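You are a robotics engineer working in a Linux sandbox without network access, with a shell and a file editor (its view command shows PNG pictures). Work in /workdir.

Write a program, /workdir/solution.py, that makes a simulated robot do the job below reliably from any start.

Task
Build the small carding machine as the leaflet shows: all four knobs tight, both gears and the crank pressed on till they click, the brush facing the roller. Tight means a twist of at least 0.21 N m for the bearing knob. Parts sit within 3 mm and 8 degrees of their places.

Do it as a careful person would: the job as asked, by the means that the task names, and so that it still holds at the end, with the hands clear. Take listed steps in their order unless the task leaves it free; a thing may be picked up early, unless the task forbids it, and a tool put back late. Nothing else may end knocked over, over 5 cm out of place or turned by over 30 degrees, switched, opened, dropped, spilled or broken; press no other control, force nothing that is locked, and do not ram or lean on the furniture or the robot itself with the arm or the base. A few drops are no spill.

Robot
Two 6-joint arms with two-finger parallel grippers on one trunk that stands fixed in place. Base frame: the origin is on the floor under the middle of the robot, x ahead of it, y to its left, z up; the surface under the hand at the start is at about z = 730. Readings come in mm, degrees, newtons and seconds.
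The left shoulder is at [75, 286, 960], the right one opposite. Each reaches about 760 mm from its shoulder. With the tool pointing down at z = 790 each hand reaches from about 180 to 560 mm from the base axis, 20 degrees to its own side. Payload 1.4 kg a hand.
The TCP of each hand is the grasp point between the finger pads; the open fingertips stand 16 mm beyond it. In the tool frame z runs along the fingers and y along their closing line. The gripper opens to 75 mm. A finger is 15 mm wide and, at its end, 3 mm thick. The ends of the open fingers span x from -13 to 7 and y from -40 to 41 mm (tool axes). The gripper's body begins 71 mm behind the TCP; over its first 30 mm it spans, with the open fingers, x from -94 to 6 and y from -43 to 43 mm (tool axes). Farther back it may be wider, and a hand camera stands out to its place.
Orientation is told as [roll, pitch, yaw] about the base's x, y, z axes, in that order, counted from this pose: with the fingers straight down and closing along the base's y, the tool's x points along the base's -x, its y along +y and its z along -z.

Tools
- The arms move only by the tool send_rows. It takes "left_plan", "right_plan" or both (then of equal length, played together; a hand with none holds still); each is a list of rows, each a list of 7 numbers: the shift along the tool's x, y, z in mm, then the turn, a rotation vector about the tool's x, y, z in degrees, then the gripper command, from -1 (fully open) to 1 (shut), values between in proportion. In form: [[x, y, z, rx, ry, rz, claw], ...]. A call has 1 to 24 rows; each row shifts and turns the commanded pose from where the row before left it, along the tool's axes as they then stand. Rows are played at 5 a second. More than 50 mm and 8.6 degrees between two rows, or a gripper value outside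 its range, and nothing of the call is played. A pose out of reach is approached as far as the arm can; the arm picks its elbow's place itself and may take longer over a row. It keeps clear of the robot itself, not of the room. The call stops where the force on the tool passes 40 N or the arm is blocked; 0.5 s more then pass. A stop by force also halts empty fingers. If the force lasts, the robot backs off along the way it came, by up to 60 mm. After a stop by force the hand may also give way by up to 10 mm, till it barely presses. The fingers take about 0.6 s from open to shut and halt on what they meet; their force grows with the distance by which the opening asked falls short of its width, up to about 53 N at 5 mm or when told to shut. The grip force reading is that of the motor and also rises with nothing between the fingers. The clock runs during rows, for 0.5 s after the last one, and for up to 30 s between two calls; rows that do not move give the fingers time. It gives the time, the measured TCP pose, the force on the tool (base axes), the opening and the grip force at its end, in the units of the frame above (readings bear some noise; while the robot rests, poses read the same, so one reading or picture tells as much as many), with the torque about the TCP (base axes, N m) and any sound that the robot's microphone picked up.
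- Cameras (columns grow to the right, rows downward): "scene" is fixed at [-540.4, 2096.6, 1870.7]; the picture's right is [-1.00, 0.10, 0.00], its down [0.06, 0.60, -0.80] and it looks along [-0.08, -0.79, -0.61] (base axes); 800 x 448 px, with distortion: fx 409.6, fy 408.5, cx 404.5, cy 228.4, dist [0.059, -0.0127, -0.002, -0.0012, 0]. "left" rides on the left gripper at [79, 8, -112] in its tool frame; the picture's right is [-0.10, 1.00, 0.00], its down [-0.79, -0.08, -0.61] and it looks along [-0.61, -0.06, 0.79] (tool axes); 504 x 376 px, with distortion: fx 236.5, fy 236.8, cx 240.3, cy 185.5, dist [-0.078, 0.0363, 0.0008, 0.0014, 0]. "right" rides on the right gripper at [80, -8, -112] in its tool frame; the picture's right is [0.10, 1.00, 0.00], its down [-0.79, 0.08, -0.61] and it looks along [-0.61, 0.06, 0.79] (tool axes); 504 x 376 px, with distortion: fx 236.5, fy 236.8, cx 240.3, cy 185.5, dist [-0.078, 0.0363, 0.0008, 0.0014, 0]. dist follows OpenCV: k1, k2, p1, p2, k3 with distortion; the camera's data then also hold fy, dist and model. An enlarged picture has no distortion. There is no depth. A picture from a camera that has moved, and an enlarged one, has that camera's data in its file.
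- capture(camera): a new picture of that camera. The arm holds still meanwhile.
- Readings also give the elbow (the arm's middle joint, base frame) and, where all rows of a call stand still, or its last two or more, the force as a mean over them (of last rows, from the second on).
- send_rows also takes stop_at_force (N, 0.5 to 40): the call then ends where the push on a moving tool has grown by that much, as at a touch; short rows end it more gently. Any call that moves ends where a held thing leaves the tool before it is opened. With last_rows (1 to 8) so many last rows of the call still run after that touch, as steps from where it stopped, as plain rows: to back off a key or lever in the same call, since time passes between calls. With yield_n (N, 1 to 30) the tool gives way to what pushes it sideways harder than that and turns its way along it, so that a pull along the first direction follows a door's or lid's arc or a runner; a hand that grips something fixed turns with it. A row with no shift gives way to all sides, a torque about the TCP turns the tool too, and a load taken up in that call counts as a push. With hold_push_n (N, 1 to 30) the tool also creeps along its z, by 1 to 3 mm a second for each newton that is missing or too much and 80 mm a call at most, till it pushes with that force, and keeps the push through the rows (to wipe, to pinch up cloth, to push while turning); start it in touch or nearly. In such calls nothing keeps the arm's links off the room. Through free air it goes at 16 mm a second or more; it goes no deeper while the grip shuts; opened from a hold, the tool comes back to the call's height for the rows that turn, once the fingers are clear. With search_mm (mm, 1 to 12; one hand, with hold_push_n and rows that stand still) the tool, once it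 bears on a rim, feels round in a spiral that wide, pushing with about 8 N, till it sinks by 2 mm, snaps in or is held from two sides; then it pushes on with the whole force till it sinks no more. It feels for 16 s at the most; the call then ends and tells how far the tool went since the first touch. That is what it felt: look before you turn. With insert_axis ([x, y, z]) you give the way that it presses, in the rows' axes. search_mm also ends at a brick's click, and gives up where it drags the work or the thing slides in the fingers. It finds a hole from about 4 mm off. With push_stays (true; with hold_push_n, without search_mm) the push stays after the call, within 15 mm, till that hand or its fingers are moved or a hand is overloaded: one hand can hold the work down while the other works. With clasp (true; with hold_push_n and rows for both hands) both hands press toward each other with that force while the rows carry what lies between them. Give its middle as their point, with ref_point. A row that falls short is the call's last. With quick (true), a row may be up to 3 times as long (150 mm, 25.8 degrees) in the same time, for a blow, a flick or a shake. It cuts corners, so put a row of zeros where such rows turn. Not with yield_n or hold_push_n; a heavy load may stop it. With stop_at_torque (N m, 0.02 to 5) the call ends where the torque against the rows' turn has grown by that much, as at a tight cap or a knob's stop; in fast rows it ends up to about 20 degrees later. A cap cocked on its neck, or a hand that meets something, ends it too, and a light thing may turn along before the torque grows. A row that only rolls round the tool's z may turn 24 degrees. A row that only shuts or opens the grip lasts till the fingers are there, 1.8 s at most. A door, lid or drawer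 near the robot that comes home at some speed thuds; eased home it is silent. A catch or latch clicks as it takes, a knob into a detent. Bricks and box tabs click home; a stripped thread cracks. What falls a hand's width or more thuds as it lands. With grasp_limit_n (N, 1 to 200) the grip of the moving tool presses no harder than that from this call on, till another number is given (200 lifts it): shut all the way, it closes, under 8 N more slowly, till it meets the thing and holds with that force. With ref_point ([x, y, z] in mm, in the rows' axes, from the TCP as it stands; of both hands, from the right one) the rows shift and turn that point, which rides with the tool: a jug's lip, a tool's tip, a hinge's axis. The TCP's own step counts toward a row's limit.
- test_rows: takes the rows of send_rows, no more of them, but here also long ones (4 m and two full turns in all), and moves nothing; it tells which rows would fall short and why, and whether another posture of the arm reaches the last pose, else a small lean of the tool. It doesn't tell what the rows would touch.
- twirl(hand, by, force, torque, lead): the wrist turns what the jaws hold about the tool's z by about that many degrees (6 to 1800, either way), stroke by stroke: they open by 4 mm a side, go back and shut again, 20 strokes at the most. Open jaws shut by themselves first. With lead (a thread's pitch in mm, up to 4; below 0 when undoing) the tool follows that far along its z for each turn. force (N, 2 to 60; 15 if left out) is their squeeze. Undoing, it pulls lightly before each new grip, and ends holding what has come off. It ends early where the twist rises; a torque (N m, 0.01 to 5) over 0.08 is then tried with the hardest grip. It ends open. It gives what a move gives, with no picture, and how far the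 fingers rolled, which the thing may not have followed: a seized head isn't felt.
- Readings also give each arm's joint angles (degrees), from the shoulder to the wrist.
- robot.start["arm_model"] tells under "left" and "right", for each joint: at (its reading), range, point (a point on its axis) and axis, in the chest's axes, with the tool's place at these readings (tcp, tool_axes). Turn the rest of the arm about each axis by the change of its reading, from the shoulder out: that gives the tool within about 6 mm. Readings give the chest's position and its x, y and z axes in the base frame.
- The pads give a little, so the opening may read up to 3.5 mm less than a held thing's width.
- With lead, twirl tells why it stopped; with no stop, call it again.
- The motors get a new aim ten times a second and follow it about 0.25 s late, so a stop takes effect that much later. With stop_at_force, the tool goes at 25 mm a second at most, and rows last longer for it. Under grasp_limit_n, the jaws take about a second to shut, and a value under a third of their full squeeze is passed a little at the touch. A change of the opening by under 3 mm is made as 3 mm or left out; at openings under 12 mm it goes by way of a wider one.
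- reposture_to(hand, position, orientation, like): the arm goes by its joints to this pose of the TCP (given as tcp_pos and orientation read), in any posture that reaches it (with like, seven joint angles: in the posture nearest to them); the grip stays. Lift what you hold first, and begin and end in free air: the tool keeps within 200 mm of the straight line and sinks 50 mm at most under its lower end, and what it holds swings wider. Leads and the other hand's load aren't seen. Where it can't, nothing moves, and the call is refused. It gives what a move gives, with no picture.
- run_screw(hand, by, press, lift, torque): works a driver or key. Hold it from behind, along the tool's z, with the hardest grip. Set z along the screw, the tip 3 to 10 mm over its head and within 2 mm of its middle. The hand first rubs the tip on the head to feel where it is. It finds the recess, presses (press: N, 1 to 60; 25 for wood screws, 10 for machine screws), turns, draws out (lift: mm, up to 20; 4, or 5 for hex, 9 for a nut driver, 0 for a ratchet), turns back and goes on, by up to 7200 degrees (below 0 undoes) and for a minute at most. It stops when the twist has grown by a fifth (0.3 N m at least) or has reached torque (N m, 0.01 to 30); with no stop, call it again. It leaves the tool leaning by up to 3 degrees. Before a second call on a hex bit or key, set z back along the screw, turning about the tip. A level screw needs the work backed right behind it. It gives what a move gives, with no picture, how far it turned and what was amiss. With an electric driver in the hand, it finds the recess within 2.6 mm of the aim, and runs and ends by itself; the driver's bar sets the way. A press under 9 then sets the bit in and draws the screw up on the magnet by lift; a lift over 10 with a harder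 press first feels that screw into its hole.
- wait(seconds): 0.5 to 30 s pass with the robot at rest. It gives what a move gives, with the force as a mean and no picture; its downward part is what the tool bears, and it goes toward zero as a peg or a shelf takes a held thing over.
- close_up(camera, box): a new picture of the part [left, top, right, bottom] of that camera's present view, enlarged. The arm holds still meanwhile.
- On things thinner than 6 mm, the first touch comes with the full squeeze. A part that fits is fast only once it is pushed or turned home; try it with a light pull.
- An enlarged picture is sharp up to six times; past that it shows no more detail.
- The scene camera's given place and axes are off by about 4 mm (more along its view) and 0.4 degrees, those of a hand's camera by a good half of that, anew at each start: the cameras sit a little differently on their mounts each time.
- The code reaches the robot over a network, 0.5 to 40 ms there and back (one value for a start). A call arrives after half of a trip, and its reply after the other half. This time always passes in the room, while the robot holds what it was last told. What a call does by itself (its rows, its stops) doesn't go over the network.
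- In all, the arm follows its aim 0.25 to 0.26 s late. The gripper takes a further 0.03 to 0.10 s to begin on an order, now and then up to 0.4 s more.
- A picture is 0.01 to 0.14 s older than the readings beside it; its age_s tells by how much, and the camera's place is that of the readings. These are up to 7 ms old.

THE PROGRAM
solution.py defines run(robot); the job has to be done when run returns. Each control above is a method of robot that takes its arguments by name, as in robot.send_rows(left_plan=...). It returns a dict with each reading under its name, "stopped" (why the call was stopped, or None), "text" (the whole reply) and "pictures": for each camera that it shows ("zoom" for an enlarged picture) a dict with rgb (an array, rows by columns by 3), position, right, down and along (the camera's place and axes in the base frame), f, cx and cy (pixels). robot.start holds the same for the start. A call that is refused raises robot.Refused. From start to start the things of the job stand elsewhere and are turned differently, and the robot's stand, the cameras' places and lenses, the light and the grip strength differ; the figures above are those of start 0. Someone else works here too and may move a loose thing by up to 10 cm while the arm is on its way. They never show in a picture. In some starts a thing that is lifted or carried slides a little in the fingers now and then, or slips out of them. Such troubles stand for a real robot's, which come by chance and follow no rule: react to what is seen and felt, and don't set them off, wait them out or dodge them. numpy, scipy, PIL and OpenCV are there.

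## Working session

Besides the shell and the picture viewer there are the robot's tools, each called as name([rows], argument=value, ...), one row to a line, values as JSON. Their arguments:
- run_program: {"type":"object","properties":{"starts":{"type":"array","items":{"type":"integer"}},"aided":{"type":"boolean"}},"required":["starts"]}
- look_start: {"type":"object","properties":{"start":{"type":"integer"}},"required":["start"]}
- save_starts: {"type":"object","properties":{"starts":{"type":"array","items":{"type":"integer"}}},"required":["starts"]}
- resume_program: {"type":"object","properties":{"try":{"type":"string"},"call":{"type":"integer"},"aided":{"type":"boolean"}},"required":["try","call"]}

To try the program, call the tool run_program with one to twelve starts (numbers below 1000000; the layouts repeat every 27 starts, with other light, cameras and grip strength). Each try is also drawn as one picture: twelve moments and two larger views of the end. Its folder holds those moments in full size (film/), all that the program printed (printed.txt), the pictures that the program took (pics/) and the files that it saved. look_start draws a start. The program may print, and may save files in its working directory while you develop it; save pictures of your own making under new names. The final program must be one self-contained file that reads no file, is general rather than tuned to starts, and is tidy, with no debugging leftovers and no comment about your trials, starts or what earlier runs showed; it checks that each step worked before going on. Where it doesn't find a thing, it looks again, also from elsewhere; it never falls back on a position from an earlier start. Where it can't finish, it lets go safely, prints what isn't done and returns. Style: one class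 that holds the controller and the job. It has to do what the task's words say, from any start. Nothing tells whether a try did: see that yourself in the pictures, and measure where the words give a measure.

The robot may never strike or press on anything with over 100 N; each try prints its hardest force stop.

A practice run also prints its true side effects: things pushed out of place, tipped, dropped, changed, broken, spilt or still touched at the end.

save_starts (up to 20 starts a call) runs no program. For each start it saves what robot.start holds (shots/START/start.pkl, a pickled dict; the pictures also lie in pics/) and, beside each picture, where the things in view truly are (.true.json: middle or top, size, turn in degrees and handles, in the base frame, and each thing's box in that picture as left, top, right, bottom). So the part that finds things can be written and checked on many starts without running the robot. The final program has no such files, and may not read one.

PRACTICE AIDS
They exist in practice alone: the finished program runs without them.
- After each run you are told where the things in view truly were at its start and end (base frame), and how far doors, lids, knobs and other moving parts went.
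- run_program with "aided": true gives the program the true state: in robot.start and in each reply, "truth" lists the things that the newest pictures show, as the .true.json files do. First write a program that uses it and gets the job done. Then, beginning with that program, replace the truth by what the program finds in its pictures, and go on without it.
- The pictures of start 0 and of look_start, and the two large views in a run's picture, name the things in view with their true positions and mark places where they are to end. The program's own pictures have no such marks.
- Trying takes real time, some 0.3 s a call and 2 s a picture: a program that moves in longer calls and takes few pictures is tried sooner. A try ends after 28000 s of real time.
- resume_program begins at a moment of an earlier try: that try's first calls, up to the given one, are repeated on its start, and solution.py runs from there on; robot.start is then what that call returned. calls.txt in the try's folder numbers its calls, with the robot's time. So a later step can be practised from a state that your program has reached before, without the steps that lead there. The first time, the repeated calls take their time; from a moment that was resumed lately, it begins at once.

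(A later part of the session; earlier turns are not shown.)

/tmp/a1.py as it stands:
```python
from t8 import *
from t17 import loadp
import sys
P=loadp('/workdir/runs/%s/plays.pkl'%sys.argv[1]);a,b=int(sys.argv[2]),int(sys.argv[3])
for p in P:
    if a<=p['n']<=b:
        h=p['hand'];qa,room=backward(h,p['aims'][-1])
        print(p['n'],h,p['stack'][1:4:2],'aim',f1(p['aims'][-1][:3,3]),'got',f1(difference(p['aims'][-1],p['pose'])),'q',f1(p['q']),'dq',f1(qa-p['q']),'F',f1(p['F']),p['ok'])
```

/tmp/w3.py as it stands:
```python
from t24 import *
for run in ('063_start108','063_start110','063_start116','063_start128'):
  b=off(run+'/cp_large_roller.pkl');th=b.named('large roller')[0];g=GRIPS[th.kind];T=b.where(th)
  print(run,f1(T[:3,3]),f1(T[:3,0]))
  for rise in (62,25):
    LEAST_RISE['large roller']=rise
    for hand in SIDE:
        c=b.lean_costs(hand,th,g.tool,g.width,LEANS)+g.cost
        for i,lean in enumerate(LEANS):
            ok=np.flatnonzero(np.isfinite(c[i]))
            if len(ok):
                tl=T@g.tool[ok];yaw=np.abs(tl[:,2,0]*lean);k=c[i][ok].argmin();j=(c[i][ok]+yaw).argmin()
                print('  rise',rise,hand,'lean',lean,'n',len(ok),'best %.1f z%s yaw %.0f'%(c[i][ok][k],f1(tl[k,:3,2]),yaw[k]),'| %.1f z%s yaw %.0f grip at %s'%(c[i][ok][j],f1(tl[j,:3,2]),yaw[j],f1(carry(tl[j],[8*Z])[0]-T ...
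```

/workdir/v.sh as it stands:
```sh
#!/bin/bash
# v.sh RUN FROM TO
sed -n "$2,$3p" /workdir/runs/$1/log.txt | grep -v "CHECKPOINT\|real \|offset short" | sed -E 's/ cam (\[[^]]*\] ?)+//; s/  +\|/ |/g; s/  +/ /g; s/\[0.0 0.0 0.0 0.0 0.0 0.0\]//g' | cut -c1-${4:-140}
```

run_program(starts=[135,137,143,140,153,155,138,141,147,152,157,134])

```text
start 135: the program ran to its end; ended at 2541 s after 1678 calls; force stops 0; side effects: none; picture: runs/065_start135/film.png
truly, at the start (base frame, mm): feed chute middle [385.0, 249.0, 749.0], turned -92.0 degrees; bearing block middle [606.0, 329.0, 747.0], turned -7.0 degrees; bearing cap middle [502.0, -372.0, 746.0], turned 3.0 degrees; brass washer middle [410.0, -120.0, 749.0], turned -90.0 degrees; brass washer middle [410.0, -170.0, 749.0], turned -90.0 degrees; bearing block middle [620.0, 430.0, 739.0], turned 0.0 degrees; bearing cap middle [505.0, -477.0, 744.0], turned 173.0 degrees; brass washer middle [410.0, -220.0, 749.0], turned -90.0 degrees; brass washer middle [410.0, -270.0, 749.0], turned -90.0 degrees; large carding roller middle [617.0, 228.0, 798.0], turned -90.0 degrees; small carding roller middle [624.0, -292.0, 768.0], turned -90.0 degrees; packer brush middle [459.0, 21.0, 766.0], turned 46.0 degrees; batt pick middle [485.0, -25.0, 793.0], turned -90.0 degrees; bearing knob middle [360.0, 92.0, 746.0], turned 125.0 degrees; bearing knob middle [364.0, -141.0, 746.0], turned 175.0 degrees; bearing knob middle [527.0, -204.0, 755.0], turned -111.0 degrees
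truly, at the end (base frame, mm): feed chute middle [602.0, 94.0, 797.0], turned -86.0 degrees; bearing block middle [649.0, -25.0, 813.0], turned -86.0 degrees; bearing cap middle [569.0, -30.0, 828.0], turned 94.0 degrees; brass washer middle [642.0, 82.0, 837.0], turned -108.0 degrees; bearing block middle [569.0, -30.0, 813.0], turned -86.0 degrees; bearing cap middle [649.0, -25.0, 828.0], turned -86.0 degrees; brass washer middle [576.0, -138.0, 837.0], turned -3.0 degrees; brass washer middle [656.0, -133.0, 837.0], turned -87.0 degrees; large carding roller middle [600.0, -69.0, 821.0], turned -86.0 degrees; small carding roller middle [601.0, 13.0, 821.0], turned 94.0 degrees; packer brush middle [617.0, -146.0, 813.0], turned -86.0 degrees; batt pick middle [640.0, 146.0, 815.0], turned -54.0 degrees; bearing knob middle [577.0, -138.0, 855.0], turned -162.0 degrees; bearing knob middle [656.0, -133.0, 855.0], turned 59.0 degrees; bearing knob middle [642.0, 82.0, 855.0], turned 162.0 degrees; bearing knob middle [562.0, 77.0, 855.0], turned -103.0 degrees
The carding machine is built.

start 137: the program ran to its end; ended at 2552 s after 1646 calls; force stops 0; side effects: none; picture: runs/065_start137/film.png
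truly, at the start (base frame, mm): feed chute middle [499.0, 89.0, 749.0], turned 73.0 degrees; bearing block middle [545.0, 328.0, 747.0], turned 0.0 degrees; bearing cap middle [633.0, -417.0, 746.0], turned 1.0 degrees; brass washer middle [410.0, -120.0, 749.0], turned -90.0 degrees; brass washer middle [410.0, -170.0, 749.0], turned -90.0 degrees; bearing block middle [458.0, 424.0, 739.0], turned -3.0 degrees; bearing cap middle [476.0, -496.0, 739.0], turned -4.0 degrees; brass washer middle [410.0, -220.0, 749.0], turned -90.0 degrees; brass washer middle [410.0, -270.0, 749.0], turned -90.0 degrees; large carding roller middle [617.0, 227.0, 798.0], turned -90.0 degrees; small carding roller middle [624.0, -293.0, 768.0], turned -90.0 degrees; packer brush middle [441.0, -130.0, 768.0], turned -137.0 degrees; batt pick middle [485.0, -25.0, 793.0], turned -90.0 degrees; bearing knob middle [419.0, 225.0, 755.0], turned 32.0 degrees; bearing knob middle [367.0, 150.0, 746.0], turned -74.0 degrees; bearing knob middle [386.0, 38.0, 755.0], turned 87.0 degrees
truly, at the end (base frame, mm): feed chute middle [599.0, 90.0, 797.0], turned 94.0 degrees; bearing block middle [647.0, -29.0, 813.0], turned -86.0 degrees; bearing cap middle [566.0, -34.0, 828.0], turned 94.0 degrees; brass washer middle [573.0, -142.0, 837.0], turned -26.0 degrees; brass washer middle [654.0, -137.0, 837.0], turned -28.0 degrees; bearing block middle [566.0, -34.0, 813.0], turned -86.0 degrees; bearing cap middle [647.0, -29.0, 828.0], turned 94.0 degrees; brass washer middle [639.0, 78.0, 837.0], turned -107.0 degrees; brass washer middle [559.0, 73.0, 837.0], turned -99.0 degrees; large carding roller middle [597.0, -73.0, 821.0], turned -86.0 degrees; small carding roller middle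 [598.0, 9.0, 821.0], turned 94.0 degrees; packer brush middle [614.0, -150.0, 813.0], turned -84.0 degrees; batt pick middle [637.0, 143.0, 815.0], turned -56.0 degrees; bearing knob middle [574.0, -143.0, 855.0], turned -26.0 degrees; bearing knob middle [559.0, 73.0, 855.0], turned -159.0 degrees; bearing knob middle [654.0, -137.0, 855.0], turned 51.0 degrees
feed chute: stopped in row 20 (left hand): the held thing left the tool
far right washer: the washer is not where it was
The carding machine is built.

start 143: the program ran to its end; ended at 2738 s after 1786 calls; force stops 0; side effects: none; picture: runs/065_start143/film.png
truly, at the start (base frame, mm): feed chute middle [485.0, 75.0, 749.0], turned -90.0 degrees; bearing block middle [545.0, 328.0, 747.0], turned 0.0 degrees; bearing cap middle [545.0, -388.0, 746.0], turned 0.0 degrees; brass washer middle [410.0, -120.0, 749.0], turned -90.0 degrees; brass washer middle [410.0, -170.0, 749.0], turned -90.0 degrees; bearing block middle [625.0, 401.0, 747.0], turned -160.0 degrees; bearing cap middle [545.0, -436.0, 746.0], turned 0.0 degrees; brass washer middle [410.0, -220.0, 749.0], turned -90.0 degrees; brass washer middle [410.0, -270.0, 749.0], turned -90.0 degrees; large carding roller middle [617.0, 227.0, 798.0], turned -90.0 degrees; small carding roller middle [624.0, -293.0, 768.0], turned -90.0 degrees; packer brush middle [543.0, -115.0, 758.0], turned 14.0 degrees; batt pick middle [485.0, -25.0, 793.0], turned -90.0 degrees; bearing knob middle [513.0, 273.0, 755.0], turned 83.0 degrees; bearing knob middle [428.0, 244.0, 755.0], turned -142.0 degrees; bearing knob middle [379.0, 171.0, 755.0], turned 145.0 degrees
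truly, at the end (base frame, mm): feed chute middle [600.0, 89.0, 797.0], turned -87.0 degrees; bearing block middle [648.0, -30.0, 813.0], turned -86.0 degrees; bearing cap middle [568.0, -35.0, 828.0], turned 94.0 degrees; brass washer middle [640.0, 77.0, 837.0], turned -107.0 degrees; brass washer middle [561.0, 73.0, 837.0], turned -100.0 degrees; bearing block middle [567.0, -35.0, 813.0], turned 94.0 degrees; bearing cap middle [648.0, -30.0, 828.0], turned 94.0 degrees; brass washer middle [656.0, -138.0, 837.0], turned -135.0 degrees; brass washer middle [576.0, -143.0, 837.0], turned 74.0 degrees; large carding roller middle [598.0, -73.0, 821.0], turned -86.0 degrees; small carding roller middle [599.0, 8.0, 821.0], turned 93.0 degrees; packer brush middle [616.0, -151.0, 813.0], turned -87.0 degrees; batt pick middle [638.0, 142.0, 815.0], turned -56.0 degrees; bearing knob middle [575.0, -143.0, 855.0], turned -37.0 degrees; bearing knob middle [561.0, 72.0, 855.0], turned 152.0 degrees; bearing knob middle [655.0, -138.0, 855.0], turned 63.0 degrees
far cap: the cap is not where it was
large gear: the left arm would be stretched too far
crank: the crank is stuck
The carding machine is built.

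start 140: the program ran to its end; ended at 2530 s after 1605 calls; force stops 0; side effects: none; picture: runs/065_start140/film.png
truly, at the start (base frame, mm): feed chute middle [435.0, 175.0, 749.0], turned -90.0 degrees; bearing block middle [345.0, 410.0, 747.0], turned 93.0 degrees; bearing cap middle [495.0, -288.0, 746.0], turned 0.0 degrees; brass washer middle [360.0, -20.0, 749.0], turned -90.0 degrees; brass washer middle [360.0, -70.0, 749.0], turned -90.0 degrees; bearing block middle [462.0, 509.0, 747.0], turned -125.0 degrees; bearing cap middle [559.0, -323.0, 746.0], turned 179.0 degrees; brass washer middle [360.0, -120.0, 749.0], turned -90.0 degrees; brass washer middle [360.0, -170.0, 749.0], turned -90.0 degrees; large carding roller middle [567.0, 328.0, 798.0], turned -90.0 degrees; small carding roller middle [574.0, -192.0, 768.0], turned -90.0 degrees; packer brush middle [491.0, 40.0, 758.0], turned 6.0 degrees; batt pick middle [435.0, 75.0, 793.0], turned -90.0 degrees; bearing knob middle [362.0, 203.0, 755.0], turned -139.0 degrees; bearing knob middle [496.0, -98.0, 755.0], turned 155.0 degrees; bearing knob middle [354.0, 90.0, 755.0], turned 150.0 degrees
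truly, at the end (base frame, mm): feed chute middle [551.0, 189.0, 797.0], turned 91.0 degrees; bearing block middle [514.0, 66.0, 813.0], turned -89.0 degrees; bearing cap middle [514.0, 66.0, 828.0], turned 91.0 degrees; brass washer middle [512.0, 175.0, 837.0], turned 131.0 degrees; brass washer middle [592.0, 176.0, 837.0], turned 167.0 degrees; bearing block middle [595.0, 68.0, 813.0], turned 91.0 degrees; bearing cap middle [595.0, 68.0, 828.0], turned -89.0 degrees; brass washer middle [597.0, -39.0, 837.0], turned -29.0 degrees; brass washer middle [517.0, -41.0, 837.0], turned -88.0 degrees; large carding roller middle [543.0, 26.0, 821.0], turned -88.0 degrees; small carding roller middle [548.0, 107.0, 821.0], turned -89.0 degrees; packer brush middle [557.0, -51.0, 813.0], turned -88.0 degrees; batt pick middle [592.0, 241.0, 815.0], turned -75.0 degrees; bearing knob middle [512.0, 174.0, 855.0], turned 150.0 degrees; bearing knob middle [592.0, 176.0, 855.0], turned 94.0 degrees; bearing knob middle [597.0, -40.0, 855.0], turned 107.0 degrees
feed chute: the knob is not where it was
far right knob: the right hand is held back
The carding machine is built.

start 153: the program ran to its end; ended at 644 s after 414 calls; force stops 0; side effects: none; picture: runs/065_start153/film.png
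truly, at the start (base frame, mm): feed chute middle [527.0, 253.0, 749.0], turned 17.0 degrees; bearing block middle [595.0, 478.0, 747.0], turned 0.0 degrees; bearing cap middle [595.0, -238.0, 746.0], turned 0.0 degrees; brass washer middle [460.0, 30.0, 749.0], turned -90.0 degrees; brass washer middle [460.0, -20.0, 749.0], turned -90.0 degrees; bearing block middle [547.0, 535.0, 747.0], turned 179.0 degrees; bearing cap middle [551.0, -333.0, 744.0], turned 12.0 degrees; brass washer middle [460.0, -70.0, 749.0], turned -90.0 degrees; brass washer middle [460.0, -120.0, 749.0], turned -90.0 degrees; large carding roller middle [667.0, 377.0, 798.0], turned -90.0 degrees; small carding roller middle [674.0, -143.0, 768.0], turned -90.0 degrees; packer brush middle [486.0, 77.0, 758.0], turned -31.0 degrees; batt pick middle [535.0, 125.0, 793.0], turned -90.0 degrees; bearing knob middle [562.0, 45.0, 752.0], turned 61.0 degrees; bearing knob middle [448.0, 372.0, 755.0], turned -30.0 degrees; bearing knob middle [413.0, 218.0, 746.0], turned 19.0 degrees
truly, at the end (base frame, mm): feed chute middle [573.0, 215.0, 797.0], turned -59.0 degrees; bearing block middle [601.0, 90.0, 813.0], turned -60.0 degrees; bearing cap middle [595.0, -238.0, 746.0], turned 0.0 degrees; brass washer middle [460.0, 30.0, 749.0], turned -90.0 degrees; brass washer middle [460.0, -20.0, 749.0], turned -90.0 degrees; bearing block middle [671.0, 130.0, 813.0], turned 121.0 degrees; bearing cap middle [551.0, -333.0, 744.0], turned 12.0 degrees; brass washer middle [460.0, -70.0, 749.0], turned -90.0 degrees; brass washer middle [460.0, -120.0, 749.0], turned -90.0 degrees; large carding roller middle [660.0, 376.0, 800.0], turned -88.0 degrees; small carding roller middle [673.0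, -143.0, 768.0], turned -90.0 degrees; packer brush middle [486.0, 77.0, 758.0], turned -32.0 degrees; batt pick middle [535.0, 125.0, 793.0], turned -90.0 degrees; bearing knob middle [562.0, 45.0, 752.0], turned 61.0 degrees; bearing knob middle [448.0, 372.0, 755.0], turned -30.0 degrees; bearing knob middle [413.0, 218.0, 746.0], turned 19.0 degrees
near block: the block is not where it was
large roller: the left hand is held back
large roller: the left hand is held back
large roller: the left hand is held back
large roller: the left hand is held back
large roller: the left hand is held back
large roller: the large roller is stuck
Stopped: the large roller could not be fitted.
Not done: large roller, small roller, far cap, near cap, far left washer, near left washer, far right washer, near right washer, far left knob, far right knob, near left knob, near right knob, large gear, small gear, crank, pick, brush

start 155: the program ran to its end; ended at 2518 s after 1596 calls; force stops 0; side effects: none; picture: runs/065_start155/film.png
truly, at the start (base frame, mm): feed chute middle [485.0, 125.0, 749.0], turned -90.0 degrees; bearing block middle [545.0, 378.0, 747.0], turned 0.0 degrees; bearing cap middle [545.0, -338.0, 746.0], turned 0.0 degrees; brass washer middle [410.0, -70.0, 749.0], turned -90.0 degrees; brass washer middle [410.0, -120.0, 749.0], turned -90.0 degrees; bearing block middle [614.0, 458.0, 747.0], turned 13.0 degrees; bearing cap middle [622.0, -439.0, 739.0], turned 180.0 degrees; brass washer middle [410.0, -170.0, 749.0], turned -90.0 degrees; brass washer middle [410.0, -220.0, 749.0], turned -90.0 degrees; large carding roller middle [617.0, 278.0, 798.0], turned -90.0 degrees; small carding roller middle [624.0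, -242.0, 768.0], turned -90.0 degrees; packer brush middle [526.0, -132.0, 766.0], turned -84.0 degrees; batt pick middle [485.0, 25.0, 793.0], turned -90.0 degrees; bearing knob middle [366.0, 168.0, 746.0], turned 103.0 degrees; bearing knob middle [547.0, 80.0, 755.0], turned 72.0 degrees; bearing knob middle [412.0, 249.0, 755.0], turned 38.0 degrees
truly, at the end (base frame, mm): feed chute middle [600.0, 141.0, 797.0], turned -86.0 degrees; bearing block middle [567.0, 17.0, 813.0], turned -86.0 degrees; bearing cap middle [647.0, 22.0, 828.0], turned 94.0 degrees; brass washer middle [640.0, 129.0, 837.0], turned -119.0 degrees; brass washer middle [561.0, 124.0, 837.0], turned -128.0 degrees; bearing block middle [648.0, 22.0, 813.0], turned -86.0 degrees; bearing cap middle [567.0, 17.0, 828.0], turned -86.0 degrees; brass washer middle [655.0, -86.0, 837.0], turned -24.0 degrees; brass washer middle [575.0, -91.0, 837.0], turned 14.0 degrees; large carding roller middle [598.0, -22.0, 821.0], turned -87.0 degrees; small carding roller middle [599.0, 60.0, 821.0], turned 94.0 degrees; packer brush middle [615.0, -99.0, 813.0], turned -86.0 degrees; batt pick middle [638.0, 194.0, 815.0], turned -71.0 degrees; bearing knob middle [575.0, -91.0, 855.0], turned 49.0 degrees; bearing knob middle [655.0, -86.0, 855.0], turned -10.0 degrees; bearing knob middle [561.0, 124.0, 855.0], turned 49.0 degrees
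feed chute: the chute is not where it was
small gear: stopped in row 10 (right hand): the held thing left the tool
The carding machine is built.

start 138: the program ran to its end; ended at 1967 s after 1265 calls; force stops 0; side effects: none; picture: runs/065_start138/film.png
truly, at the start (base frame, mm): feed chute middle [335.0, 125.0, 749.0], turned -90.0 degrees; bearing block middle [516.0, 392.0, 747.0], turned 7.0 degrees; bearing cap middle [395.0, -338.0, 746.0], turned 0.0 degrees; brass washer middle [260.0, -70.0, 749.0], turned -90.0 degrees; brass washer middle [260.0, -120.0, 749.0], turned -90.0 degrees; bearing block middle [371.0, 486.0, 738.0], turned 0.0 degrees; bearing cap middle [405.0, -428.0, 744.0], turned -170.0 degrees; brass washer middle [260.0, -170.0, 749.0], turned -90.0 degrees; brass washer middle [260.0, -220.0, 749.0], turned -90.0 degrees; large carding roller middle [467.0, 278.0, 798.0], turned -90.0 degrees; small carding roller middle [474.0, -242.0, 768.0], turned -90.0 degrees; packer brush middle [362.0, -33.0, 758.0], turned 78.0 degrees; batt pick middle [335.0, 25.0, 793.0], turned -90.0 degrees; bearing knob middle [260.0, 276.0, 755.0], turned -180.0 degrees; bearing knob middle [396.0, 53.0, 755.0], turned 8.0 degrees; bearing knob middle [227.0, 107.0, 755.0], turned -114.0 degrees
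truly, at the end (base frame, mm): feed chute middle [485.0, 127.0, 797.0], turned -90.0 degrees; bearing block middle [444.0, 5.0, 813.0], turned -90.0 degrees; bearing cap middle [445.0, 5.0, 828.0], turned 90.0 degrees; brass washer middle [445.0, 113.0, 837.0], turned -69.0 degrees; brass washer middle [526.0, 113.0, 837.0], turned -90.0 degrees; bearing block middle [525.0, 5.0, 813.0], turned -90.0 degrees; bearing cap middle [525.0, 5.0, 828.0], turned -90.0 degrees; brass washer middle [525.0, -102.0, 837.0], turned -111.0 degrees; brass washer middle [445.0, -103.0, 837.0], turned 150.0 degrees; large carding roller middle [473.0, -36.0, 821.0], turned -90.0 degrees; small carding roller middle [480.0, 45.0, 821.0], turned -90.0 degrees; packer brush middle [485.0, -113.0, 813.0], turned -90.0 degrees; batt pick middle [527.0, 178.0, 815.0], turned -60.0 degrees; bearing knob middle [445.0, 113.0, 855.0], turned -150.0 degrees; bearing knob middle [445.0, -103.0, 855.0], turned 127.0 degrees; bearing knob middle [525.0, 113.0, 855.0], turned 42.0 degrees
The carding machine is built.

start 141: the program ran to its end; ended at 2022 s after 1290 calls; force stops 0; side effects: none; picture: runs/065_start141/film.png
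truly, at the start (base frame, mm): feed chute middle [385.0, 225.0, 749.0], turned -90.0 degrees; bearing block middle [445.0, 478.0, 747.0], turned 0.0 degrees; bearing cap middle [569.0, -237.0, 746.0], turned 175.0 degrees; brass washer middle [310.0, 30.0, 749.0], turned -90.0 degrees; brass washer middle [310.0, -20.0, 749.0], turned -90.0 degrees; bearing block middle [386.0, 553.0, 747.0], turned 7.0 degrees; bearing cap middle [379.0, -315.0, 746.0], turned -100.0 degrees; brass washer middle [310.0, -70.0, 749.0], turned -90.0 degrees; brass washer middle [310.0, -120.0, 749.0], turned -90.0 degrees; large carding roller middle [517.0, 378.0, 798.0], turned -90.0 degrees; small carding roller middle [524.0, -142.0, 768.0], turned -90.0 degrees; packer brush middle [434.0, 24.0, 763.0], turned 48.0 degrees; batt pick middle [385.0, 125.0, 793.0], turned -90.0 degrees; bearing knob middle [328.0, 167.0, 755.0], turned -178.0 degrees; bearing knob middle [289.0, 429.0, 755.0], turned 4.0 degrees; bearing knob middle [335.0, 356.0, 755.0], turned 46.0 degrees
truly, at the end (base frame, mm): feed chute middle [509.0, 229.0, 797.0], turned -84.0 degrees; bearing block middle [481.0, 103.0, 813.0], turned -84.0 degrees; bearing cap middle [481.0, 103.0, 828.0], turned -84.0 degrees; brass washer middle [550.0, 219.0, 837.0], turned -124.0 degrees; brass washer middle [470.0, 210.0, 837.0], turned -43.0 degrees; bearing block middle [561.0, 111.0, 813.0], turned -84.0 degrees; bearing cap middle [560.0, 111.0, 828.0], turned -84.0 degrees; brass washer middle [492.0, -5.0, 837.0], turned -71.0 degrees; brass washer middle [571.0, 3.0, 837.0], turned -63.0 degrees; large carding roller middle [512.0, 65.0, 821.0], turned -84.0 degrees; small carding roller middle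 [511.0, 147.0, 821.0], turned 96.0 degrees; packer brush middle [533.0, -11.0, 813.0], turned -84.0 degrees; batt pick middle [546.0, 282.0, 815.0], turned -40.0 degrees; bearing knob middle [550.0, 219.0, 855.0], turned -115.0 degrees; bearing knob middle [471.0, 211.0, 855.0], turned -132.0 degrees; bearing knob middle [492.0, -4.0, 855.0], turned 19.0 degrees
The carding machine is built.

start 147: the program ran to its end; ended at 2385 s after 1540 calls; force stops 0; side effects: none; picture: runs/065_start147/film.png
truly, at the start (base frame, mm): feed chute middle [303.0, 212.0, 749.0], turned -44.0 degrees; bearing block middle [445.0, 478.0, 747.0], turned 0.0 degrees; bearing cap middle [445.0, -238.0, 746.0], turned 0.0 degrees; brass washer middle [310.0, 30.0, 749.0], turned -90.0 degrees; brass washer middle [310.0, -20.0, 749.0], turned -90.0 degrees; bearing block middle [445.0, 526.0, 747.0], turned 0.0 degrees; bearing cap middle [489.0, -337.0, 744.0], turned -28.0 degrees; brass washer middle [310.0, -70.0, 749.0], turned -90.0 degrees; brass washer middle [310.0, -120.0, 749.0], turned -90.0 degrees; large carding roller middle [517.0, 378.0, 798.0], turned -90.0 degrees; small carding roller middle [524.0, -142.0, 768.0], turned -90.0 degrees; packer brush middle [389.0, 66.0, 763.0], turned 140.0 degrees; batt pick middle [385.0, 125.0, 793.0], turned -90.0 degrees; bearing knob middle [280.0, 427.0, 755.0], turned -65.0 degrees; bearing knob middle [333.0, 440.0, 755.0], turned 15.0 degrees; bearing knob middle [449.0, 277.0, 755.0], turned -39.0 degrees
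truly, at the end (base frame, mm): feed chute middle [503.0, 229.0, 797.0], turned 97.0 degrees; bearing block middle [477.0, 102.0, 813.0], turned -83.0 degrees; bearing cap middle [478.0, 102.0, 828.0], turned 97.0 degrees; brass washer middle [464.0, 210.0, 837.0], turned -69.0 degrees; brass washer middle [544.0, 220.0, 837.0], turned -86.0 degrees; bearing block middle [558.0, 113.0, 813.0], turned -83.0 degrees; bearing cap middle [557.0, 112.0, 828.0], turned 97.0 degrees; brass washer middle [570.0, 4.0, 837.0], turned -83.0 degrees; brass washer middle [491.0, -4.0, 837.0], turned 85.0 degrees; large carding roller middle [510.0, 65.0, 821.0], turned -83.0 degrees; small carding roller middle [507.0, 147.0, 821.0], turned 97.0 degrees; packer brush middle [533.0, -10.0, 813.0], turned -83.0 degrees; batt pick middle [538.0, 283.0, 815.0], turned -53.0 degrees; bearing knob middle [544.0, 219.0, 855.0], turned -53.0 degrees; bearing knob middle [571.0, 5.0, 855.0], turned -16.0 degrees; bearing knob middle [464.0, 209.0, 855.0], turned -166.0 degrees
small roller: stopped in row 17 (right hand): the arm was blocked
far cap: stopped in row 19 (right hand): the arm was blocked
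small gear: stopped in row 1 (right hand): the arm was blocked
crank: stopped in row 12 (right hand): the arm was blocked
crank: stopped in row 1 (right hand): the arm was blocked
crank: the crank is not seen in the fingers
brush: stopped in row 1 (right hand): the arm was blocked
The carding machine is built.

start 152: the program ran to its end; ended at 2163 s after 1423 calls; force stops 0; side effects: none; picture: runs/065_start152/film.png
truly, at the start (base frame, mm): feed chute middle [414.0, 220.0, 749.0], turned -52.0 degrees; bearing block middle [534.0, 583.0, 739.0], turned 176.0 degrees; bearing cap middle [494.0, -334.0, 739.0], turned 0.0 degrees; brass washer middle [310.0, 30.0, 749.0], turned -90.0 degrees; brass washer middle [310.0, -20.0, 749.0], turned -90.0 degrees; bearing block middle [445.0, 526.0, 747.0], turned 0.0 degrees; bearing cap middle [439.0, -210.0, 746.0], turned -5.0 degrees; brass washer middle [310.0, -70.0, 749.0], turned -90.0 degrees; brass washer middle [310.0, -120.0, 749.0], turned -90.0 degrees; large carding roller middle [517.0, 378.0, 798.0], turned -90.0 degrees; small carding roller middle [524.0, -142.0, 768.0], turned -90.0 degrees; packer brush middle [421.0, -43.0, 756.0], turned -53.0 degrees; batt pick middle [385.0, 125.0, 793.0], turned -90.0 degrees; bearing knob middle [306.0, 180.0, 755.0], turned 42.0 degrees; bearing knob middle [449.0, 107.0, 755.0], turned -148.0 degrees; bearing knob middle [373.0, 67.0, 755.0], turned 88.0 degrees
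truly, at the end (base frame, mm): feed chute middle [504.0, 230.0, 797.0], turned -83.0 degrees; bearing block middle [478.0, 105.0, 813.0], turned 97.0 degrees; bearing cap middle [479.0, 105.0, 828.0], turned 97.0 degrees; brass washer middle [546.0, 221.0, 837.0], turned -125.0 degrees; brass washer middle [467.0, 212.0, 837.0], turned -43.0 degrees; bearing block middle [558.0, 114.0, 813.0], turned -83.0 degrees; bearing cap middle [558.0, 114.0, 828.0], turned 96.0 degrees; brass washer middle [570.0, 6.0, 837.0], turned -65.0 degrees; brass washer middle [492.0, -3.0, 837.0], turned -84.0 degrees; large carding roller middle [511.0, 68.0, 821.0], turned -83.0 degrees; small carding roller middle [508.0, 149.0, 821.0], turned 97.0 degrees; packer brush middle [532.0, -9.0, 813.0], turned -83.0 degrees; batt pick middle [541.0, 284.0, 815.0], turned -99.0 degrees; bearing knob middle [492.0, -3.0, 855.0], turned 69.0 degrees; bearing knob middle [546.0, 221.0, 855.0], turned 27.0 degrees; bearing knob middle [571.0, 6.0, 855.0], turned 23.0 degrees
The carding machine is built.

start 157: the program ran to its end; ended at 1986 s after 1286 calls; force stops 0; side effects: none; picture: runs/065_start157/film.png
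truly, at the start (base frame, mm): feed chute middle [314.0, 145.0, 749.0], turned -2.0 degrees; bearing block middle [395.0, 378.0, 747.0], turned 0.0 degrees; bearing cap middle [395.0, -338.0, 746.0], turned 0.0 degrees; brass washer middle [260.0, -70.0, 749.0], turned -90.0 degrees; brass washer middle [260.0, -120.0, 749.0], turned -90.0 degrees; bearing block middle [374.0, 474.0, 744.0], turned 171.0 degrees; bearing cap middle [395.0, -386.0, 746.0], turned 0.0 degrees; brass washer middle [260.0, -170.0, 749.0], turned -90.0 degrees; brass washer middle [260.0, -220.0, 749.0], turned -90.0 degrees; large carding roller middle [467.0, 278.0, 798.0], turned -90.0 degrees; small carding roller middle [474.0, -242.0, 768.0], turned -90.0 degrees; packer brush middle [335.0, -93.0, 777.0], turned -90.0 degrees; batt pick middle [335.0, 25.0, 793.0], turned -90.0 degrees; bearing knob middle [264.0, 246.0, 755.0], turned -121.0 degrees; bearing knob middle [353.0, -23.0, 755.0], turned 92.0 degrees; bearing knob middle [210.0, -129.0, 746.0], turned 163.0 degrees
truly, at the end (base frame, mm): feed chute middle [486.0, 128.0, 797.0], turned 90.0 degrees; bearing block middle [445.0, 5.0, 813.0], turned -90.0 degrees; bearing cap middle [445.0, 5.0, 828.0], turned 90.0 degrees; brass washer middle [526.0, 112.0, 837.0], turned -90.0 degrees; brass washer middle [446.0, 112.0, 837.0], turned -51.0 degrees; bearing block middle [526.0, 4.0, 813.0], turned 90.0 degrees; bearing cap middle [526.0, 4.0, 828.0], turned 90.0 degrees; brass washer middle [526.0, -102.0, 837.0], turned -111.0 degrees; brass washer middle [445.0, -103.0, 837.0], turned -112.0 degrees; large carding roller middle [473.0, -36.0, 821.0], turned -90.0 degrees; small carding roller middle [480.0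, 45.0, 821.0], turned -90.0 degrees; packer brush middle [485.0, -113.0, 813.0], turned -90.0 degrees; batt pick middle [528.0, 177.0, 815.0], turned -60.0 degrees; bearing knob middle [526.0, 113.0, 855.0], turned -73.0 degrees; bearing knob middle [525.0, -103.0, 855.0], turned -11.0 degrees; bearing knob middle [445.0, -103.0, 855.0], turned -48.0 degrees
The carding machine is built.

start 134: the program ran to its end; ended at 1960 s after 1236 calls; force stops 0; side effects: none; picture: runs/065_start134/film.png
truly, at the start (base frame, mm): feed chute middle [355.0, 208.0, 749.0], turned -10.0 degrees; bearing block middle [478.0, 479.0, 747.0], turned 1.0 degrees; bearing cap middle [315.0, -324.0, 746.0], turned 86.0 degrees; brass washer middle [260.0, 30.0, 749.0], turned -90.0 degrees; brass washer middle [260.0, -20.0, 749.0], turned -90.0 degrees; bearing block middle [393.0, 578.0, 738.0], turned -3.0 degrees; bearing cap middle [479.0, -323.0, 745.0], turned -168.0 degrees; brass washer middle [260.0, -70.0, 749.0], turned -90.0 degrees; brass washer middle [260.0, -120.0, 749.0], turned -90.0 degrees; large carding roller middle [467.0, 378.0, 798.0], turned -90.0 degrees; small carding roller middle [474.0, -142.0, 768.0], turned -90.0 degrees; packer brush middle [388.0, 85.0, 766.0], turned 20.0 degrees; batt pick middle [335.0, 125.0, 793.0], turned -90.0 degrees; bearing knob middle [227.0, 102.0, 755.0], turned 97.0 degrees; bearing knob middle [399.0, 28.0, 755.0], turned -43.0 degrees; bearing knob middle [216.0, 173.0, 746.0], turned 31.0 degrees
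truly, at the end (base frame, mm): feed chute middle [485.0, 228.0, 797.0], turned 90.0 degrees; bearing block middle [526.0, 105.0, 813.0], turned -90.0 degrees; bearing cap middle [526.0, 105.0, 828.0], turned 90.0 degrees; brass washer middle [446.0, 213.0, 837.0], turned 148.0 degrees; brass washer middle [525.0, 214.0, 837.0], turned -90.0 degrees; bearing block middle [445.0, 105.0, 813.0], turned -90.0 degrees; bearing cap middle [445.0, 105.0, 828.0], turned -90.0 degrees; brass washer middle [445.0, -2.0, 837.0], turned -91.0 degrees; brass washer middle [525.0, -4.0, 837.0], turned -91.0 degrees; large carding roller middle [473.0, 64.0, 821.0], turned -90.0 degrees; small carding roller middle [480.0, 145.0, 821.0], turned -90.0 degrees; packer brush middle [485.0, -13.0, 813.0], turned -90.0 degrees; batt pick middle [527.0, 277.0, 815.0], turned -60.0 degrees; bearing knob middle [526.0, 213.0, 855.0], turned 150.0 degrees; bearing knob middle [445.0, -3.0, 855.0], turned 143.0 degrees; bearing knob middle [525.0, -3.0, 855.0], turned -64.0 degrees
The carding machine is built.
```

```bash
cd /workdir; cat solution.py | head -5; grep -n "CHECKPOINT large roller\|TROUBLE" runs/065_start153/log.txt | cut -c1-120; n=$(grep -n "CHECKPOINT large roller$" runs/065_start153/log.txt | cut -d: -f1); ./v.sh 065_start153 $n $((n+125)) 150 | grep -v "look#.*frame 0.[789].*[0-9] *$\|find_frame\|frame at"
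```

```text
import sys;sys.path.insert(0,'/workdir/dev')
from tracing import *
def run(robot):
    cp=None
    b=begin(robot,cp)
208: 247   354   TROUBLE the block is not where it was
261: 320   453  CHECKPOINT large roller
267: 328   466   TROUBLE the left hand is held back
275: 335   481  CHECKPOINT large roller again
281: 342   496   TROUBLE the left hand is held back
289: 349   511  CHECKPOINT large roller again
295: 356   527   TROUBLE the left hand is held back
303: 363   541  CHECKPOINT large roller again
309: 370   557   TROUBLE the left hand is held back
317: 377   572  CHECKPOINT large roller again
323: 384   587   TROUBLE the left hand is held back
331: 391   602  CHECKPOINT large roller again
346: 411   635    TROUBLE the large roller is stuck
348: 411   635  TROUBLE the large roller could not be fitted
 320 453 plan large roller 37.1 left at[0.0 -31.2 -10.0] z[0.0 -0.0 -1.0]
 320 453 > grasp large roller
 322 458 fingers left 72 -> 71.8
 328 466 TROUBLE the left hand is held back
 328 466 > recover
 333 477 look#69 l| frame 0.84/332 | large roller 0.61/45 [-0.0 0.0 -0.0 -0.0 0.0 -0.0]
 335 481 look#70 r| frame 0.83/357 | large roller 0.61/49 [-0.0 0.0 0.0 -0.0 -0.0 0.0]
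 335 481 plan large roller 40.6 left at[0.0 -31.2 -10.0] z[0.0 -0.0 -1.0]
 335 481 > grasp large roller
 336 487 fingers left 72 -> 71.8
 342 496 TROUBLE the left hand is held back
 342 496 > recover
 347 507 look#71 l| frame 0.87/338 | large roller 0.67/50 [-0.0 0.0 -0.0 -0.0 0.0 0.0]
 349 511 look#72 r| frame 0.84/356 | large roller 0.63/50 [-0.0 0.0 0.0 0.0 -0.0 0.0]
 349 511 plan large roller 39.0 left at[0.0 -31.2 -10.0] z[0.0 -0.0 -1.0]
 349 511 > grasp large roller
 350 517 fingers left 72 -> 71.8
 356 527 TROUBLE the left hand is held back
 356 527 > recover
 361 537 look#73 l| frame 0.88/343 | large roller 0.70/48 [-0.0 0.0 -0.0 -0.0 0.0 -0.0]
 363 541 look#74 r| frame 0.84/354 | large roller 0.61/53 [-0.0 0.0 0.0 -0.0 -0.0 0.0]
 363 541 plan large roller 45.8 left at[0.0 -31.2 -10.0] z[0.0 -0.0 -1.0]
 363 541 > grasp large roller
 364 547 fingers left 72 -> 71.8
 370 557 TROUBLE the left hand is held back
 370 557 > recover
 375 568 look#75 l| frame 0.84/342 | large roller 0.70/55 [-0.0 0.0 -0.0 -0.0 0.0 0.0]
 377 572 look#76 r| frame 0.84/355 | large roller 0.58/51 [-0.0 0.0 0.0 -0.0 -0.0 0.0]
 377 572 plan large roller 55.4 left at[0.0 -31.2 -10.0] z[0.0 -0.0 -1.0]
 377 572 > grasp large roller
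 378 577 fingers left 72 -> 71.8
 384 587 TROUBLE the left hand is held back
 384 587 > recover
 389 598 look#77 l| frame 0.84/345 | large roller 0.65/49 [-0.0 0.0 -0.0 -0.0 0.0 0.0]
 391 602 look#78 r| frame 0.84/352 | large roller 0.50/52 [-0.0 0.0 0.0 -0.0 -0.0 0.0]
 391 602 plan large roller NONE
 391 602 > relocate large roller
 391 602 > grasp large roller
 392 608 fingers left 72 -> 71.8
 395 615 settle left 1 miss [-0.8 -0.5 1.5]
 396 615 look#79 l| frame 0.00/0 | large roller 0.68/74 [-1.3 0.2 0.1 -0.0 0.0 -0.4]
 403 621 settle left 7 miss [0.9 -0.5 0.4]
 404 621 look#80 l| frame 0.00/0 | large roller 0.54/56 [-0.5 -0.5 0.5 -0.0 -0.1 -0.3]
 406 623 settle left 2 miss [0.1 -0.4 1.3]
 407 624 fingers left 0 -> 57.7
 409 633 > release large roller bench
 410 634 fingers left 64 -> 64.0
 411 635 TROUBLE the large roller is stuck
 411 635 TROUBLE the large roller could not be fitted
 411 635 > clear_away
```

View /workdir/runs/065_start147/film.png

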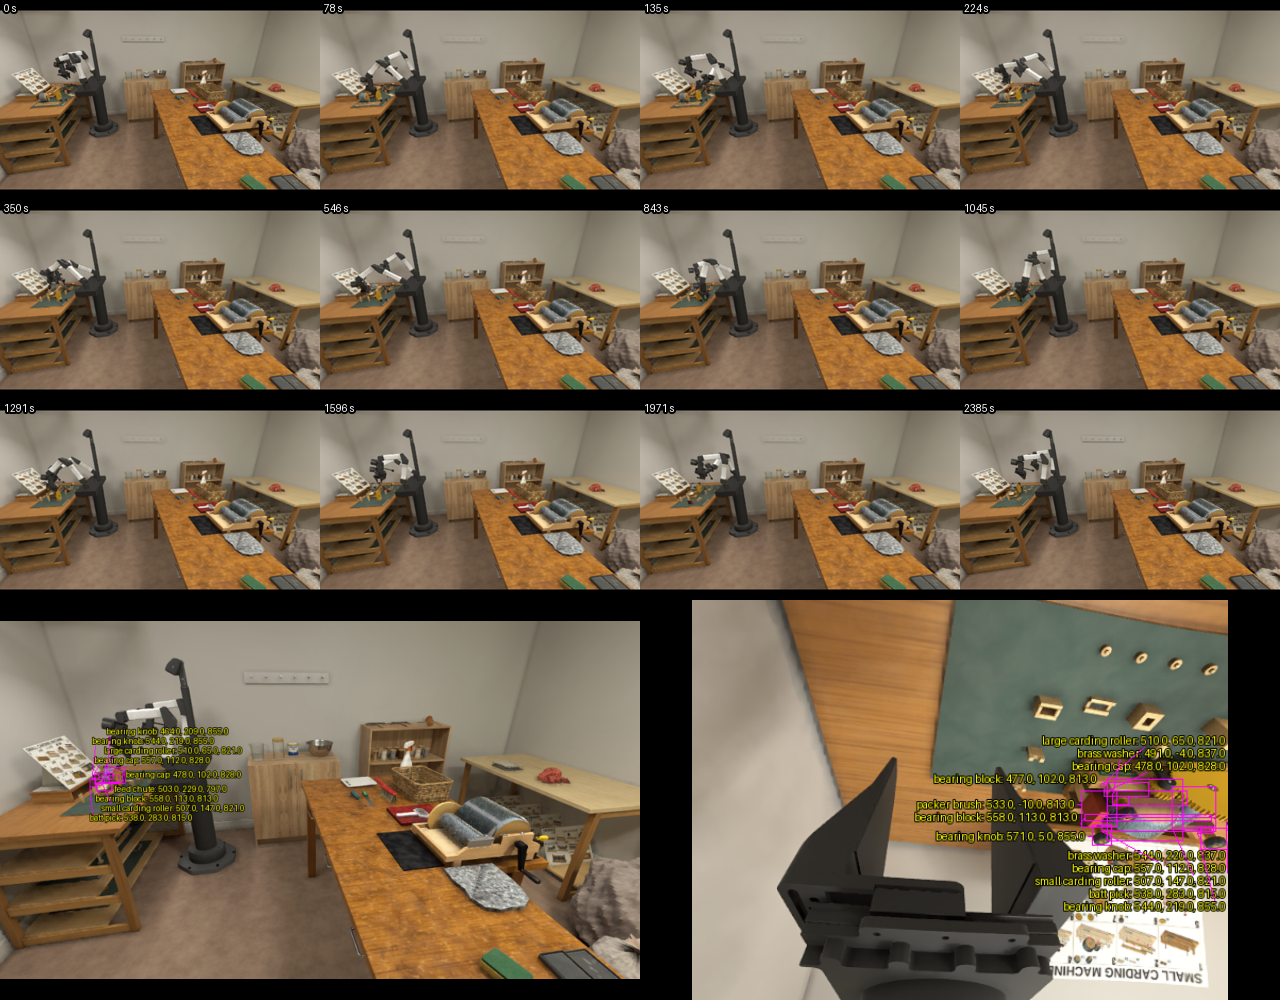

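```bash
cd /workdir/dev; export PYTHONPATH=/workdir/dev:$PYTHONPATH; ../v.sh 063_start126 223 240 140; sed -i "s/for run in (.*):/for run in ('065_start153','063_start126'):/; s/for rise in (62,25)/for rise in (62,40)/" /tmp/w3.py; python3 /tmp/w3.py; python3 /tmp/a1.py 065_start153 323 328 | cut -c1-220; grep -n -A8 "^def strain" src/*.py | cut -c1-160; grep -n -A28 "^def backward" src/a_geometry.py | cut -c1-170
```

```text
 256 368 plan large roller 31.8 left at[0.0 -19.4 25.3] z[0.0 0.5 -0.9]
 256 368 > grasp large roller
 258 373 fingers left 72 -> 72.4
 260 378 settle left 0 miss [-0.1 -2.3 1.6]
 261 378 look#58 l| frame 0.86/12 | large roller 0.71/111 [0.1 -0.2 0.3 0.0 -0.4 -0.0]
 268 384 settle left 7 miss [0.7 -0.5 2.4]
 269 384 look#59 l| frame 1.00/8 | large roller 0.67/87 [0.5 0.2 0.4 -0.0 0.2 -0.1]
 276 389 settle left 7 miss [-0.1 -0.3 3.2]
 277 390 fingers left 0 -> 65.0
 279 396 fingers left 0 -> 54.6
 279 396 drawn out large roller by [-10.5 4.4 42.1] F [-4.4 -0.3 -4.3] lag 27.9
 280 396 look#60 l| frame 0.00/0 | large roller 0.77/61 [-16.2 -2.5 7.6 3.3 -22.0 0.1]
 280 396 plan large roller 1.4 left at[-0.5 -29.2 38.9] z[0.1 0.8 -0.6]
 280 396 > engage large roller large roller
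 286 405 look#61 lr| frame 0.83/204 | large roller 0.80/129 [1.6 1.4 0.2 -1.8 2.4 -0.5]
065_start153 [670.2 387.4 799.9] [1.0 0.0 -0.0]
  rise 62 left lean -24 n 23 best 33.4 z[-0.0 0.6 -0.8] yaw 15 | 34.8 z[-0.0 -0.0 -1.0] yaw 0 grip at [0.4 -31.2 -18.0]
  rise 62 left lean 24 n 10 best 42.3 z[-0.0 0.6 -0.8] yaw 15 | 42.3 z[-0.0 0.6 -0.8] yaw 15 grip at [-0.2 23.1 27.6]
  rise 40 left lean -24 n 48 best 23.9 z[-0.0 0.2 -1.0] yaw 4 | 23.9 z[-0.0 0.2 -1.0] yaw 4 grip at [0.7 -35.4 6.3]
  rise 40 left lean 24 n 26 best 31.7 z[-0.0 0.5 -0.9] yaw 12 | 32.4 z[-0.0 0.3 -0.9] yaw 8 grip at [0.7 -35.4 6.3]
063_start126 [669.2 390.3 799.7] [1.0 0.0 -0.0]
  rise 62 left lean -24 n 27 best 32.1 z[-0.0 0.5 -0.9] yaw 12 | 33.6 z[-0.0 -0.0 -1.0] yaw 0 grip at [0.7 -31.2 -17.9]
  rise 62 left lean 24 n 11 best 39.7 z[-0.0 0.6 -0.8] yaw 15 | 39.7 z[-0.0 0.6 -0.8] yaw 15 grip at [-0.2 12.4 33.8]
  rise 40 left lean -24 n 52 best 22.6 z[-0.0 0.2 -1.0] yaw 4 | 26.4 z[-0.0 -0.0 -1.0] yaw 0 grip at [0.8 -35.4 6.3]
  rise 40 left lean 24 n 26 best 30.6 z[-0.0 0.5 -0.9] yaw 12 | 31.1 z[-0.0 0.3 -0.9] yaw 8 grip at [0.8 -35.4 6.3]
323 left ['trace', 'get_clear'] aim [579.3 128.7 893.4] got [-1.0 -0.2 -6.1 0.2 0.6 0.2] q [15.1 49.3 57.5 47.5 70.2 -38.9] dq [-0.1 -0.4 -0.4 0.4 -0.2 -0.4] F [-2.2 -0.6 -1.6] True
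324 left ['follow', 'travel'] aim [651.4 344.8 877.2] got [-0.2 -0.8 1.6 -0.3 -0.0 0.2] q [0.6 55.0 52.8 46.2 92.2 -87.3] dq [-0.0 0.1 0.2 -0.3 0.2 -0.4] F [-5.0 -0.6 -0.6] True
325 left ['trace', 'go_to'] aim [662.9 344.7 822.5] got [9.0 -5.9 16.3 -0.2 -2.6 -0.7] q [1.1 60.3 53.0 38.0 92.1 -87.9] dq [-0.5 1.2 0.4 1.1 0.3 0.2] F [2.1 -1.6 0.8] True
326 left ['trace', 'settle'] aim [656.0 349.1 810.7] got [17.2 -10.6 20.5 -0.6 -4.7 -1.6] q [1.0 61.0 53.4 36.9 91.8 -88.2] dq [-0.8 1.4 0.2 3.0 0.8 0.6] F [7.4 -1.5 0.3] True
327 left ['trace', 'settle'] aim [654.0 350.2 811.7] got [18.9 -11.5 18.9 -0.7 -5.0 -1.8] q [1.0 61.1 53.3 36.9 91.8 -88.2] dq [-0.8 1.2 0.2 3.8 1.1 0.7] F [-0.8 -0.8 0.9] True
328 left ['settle', 'grasp'] aim [672.9 338.7 830.6] got [1.6 -2.7 -0.9 -0.2 -0.2 -0.2] q [1.2 61.4 53.1 36.7 91.6 -88.1] dq [-0.2 -0.3 0.3 0.2 0.2 -0.1] F [-7.5 0.6 0.2] True
src/a_geometry.py:151:def strain(room):
src/a_geometry.py-152-    """The cost of working with little room: an arm that is nearly stretched follows its aim badly."""
src/a_geometry.py-153-    return 25 / room + (19 / room) ** 4
src/a_geometry.py-154-
src/a_geometry.py-155-
src/a_geometry.py-156-def weight_torques(hand, q):
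src/a_geometry.py-157-    """Rough torque (N m) of the arm's own weight about each joint."""
src/a_geometry.py-158-    tool, points, axes = forward(hand, q)
src/a_geometry.py-159-    links = (points[..., 1:5, :] + points[..., 2:6, :]) / 2
125:def backward(hand, T):
126-    """Joint angles for tool poses, and how much room (about mm) is left to the limits of the arm."""
127-    side, R = SIDE[hand], T[..., :3, :3]
128-    centre = T[..., :3, 3] - R @ WRIST_TO_TCP - SHOULDER * [1, side, 1]
129-    swing = np.degrees(np.arctan2(centre[..., 1], centre[..., 0]))
130-    M = spin(2, -swing) @ R @ spin(1, -90)
131-    pitch = np.arctan2(-M[..., 2, 0], M[..., 0, 0])
132-    yaw = np.degrees(np.arcsin(np.clip(M[..., 1, 0], -1, 1)))
133-    roll = np.degrees(np.arctan2(-M[..., 1, 2], M[..., 1, 1]))
134-    out = length(centre[..., :2]) - SHOULDER_OUT - WRIST * np.cos(pitch)
135-    up = centre[..., 2] + WRIST * np.sin(pitch)
136-    span, a, b = np.hypot(out, up), UPPER_ARM, length(FOREARM)
137-    lean = np.degrees(np.arctan2(out, up) - np.arccos(np.clip((a * a + span ** 2 - b * b) / (2 * a * span), -1, 1)))
138-    bend = np.degrees(np.arccos(np.clip((span ** 2 - a * a - b * b) / (2 * a * b), -1, 1))
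139-                      + np.arctan2(FOREARM[2], FOREARM[0]))
140-    q = np.stack([-side * swing, lean, bend, np.degrees(pitch) - lean - bend + 90, 90 + side * yaw, -side * roll], -1)
141-    return q, np.minimum(a + b - span, slack(q))
142-
143-
144-def slack(q):
145-    """How much room (about mm) joint angles leave to the stretched arm and to the joints' limits."""
146-    free = np.minimum(q - JOINT_LOW, JOINT_HIGH - q) - [6, 6, 0, 6, 20, 6]
147-    bend = np.radians(q[..., 2]) - np.arctan2(FOREARM[2], FOREARM[0])
148-    return np.minimum((UPPER_ARM + length(FOREARM)) * (1 - np.cos(np.maximum(bend, 0) / 2)), 4 * free.min(-1))
149-
150-
151-def strain(room):
152-    """The cost of working with little room: an arm that is nearly stretched follows its aim badly."""
153-    return 25 / room + (19 / room) ** 4
```

```bash
cd /workdir; for n in $(grep -n "TROUBLE" runs/065_start147/log.txt | cut -d: -f1); do ./v.sh 065_start147 $((n-3)) $n 130; echo; done
```

```text
 276 358 look#62 r| frame 0.89/61 | small roller 0.63/38 [-0.3 0.8 -0.9 -2.1 -0.3 0.8]
 276 358 plan small roller 9.9 right at[-0.1 -5.1 25.6] z[0.0 -0.0 -1.0] left at[0.0 16.4 -17.4] z[0.0 -0.8 0.6]
 276 358 > hand_over small roller
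 280 371 TROUBLE stopped in row 17 (right hand): the arm was blocked

 355 459 look#78 r| frame 0.00/0 | cap 0.99/90 [-0.0 0.4 -0.0 0.6 0.1 0.1]
 355 459 plan cap 13.6 right at[-0.3 -18.3 9.8] z[0.0 -0.6 -0.8] left at[-0.0 -87.4 8.8] z[0.0 0.6 -0.8]
 355 459 > hand_over cap
 359 470 TROUBLE stopped in row 19 (right hand): the arm was blocked

1196 1840 plan small gear 1.4 right at[0.0 -6.9 23.9] z[-0.0 0.2 -1.0]
1196 1840 > grasp small gear
1199 1845 TROUBLE stopped in row 1 (right hand): the arm was blocked

1279 1957 look#223 r| frame 0.96/87 | crank 0.81/37 [0.9 -0.0 0.8 0.4 1.9 0.1]
1279 1957 plan crank 11.9 right at[-1.2 -6.4 36.7] z[0.0 0.7 -0.7] left at[-8.4 0.0 -10.0] z[0.6 0.0 0.8]
1279 1957 > hand_over crank
1284 1974 TROUBLE stopped in row 12 (right hand): the arm was blocked

1301 2012 look#228 lr| frame 0.79/114 | crank 0.82/75 [-0.1 0.4 -0.1 -0.2 -0.1 -0.2]
1303 2014 settle left 2 miss [0.4 0.6 -1.4]
1304 2015 fingers left 0 -> 20.9
1306 2018 TROUBLE stopped in row 1 (right hand): the arm was blocked

1477 2265 > hand_over brush
1480 2277 > grasp brush
1481 2278 fingers right 26 -> 25.8
1485 2286 TROUBLE stopped in row 1 (right hand): the arm was blocked
```

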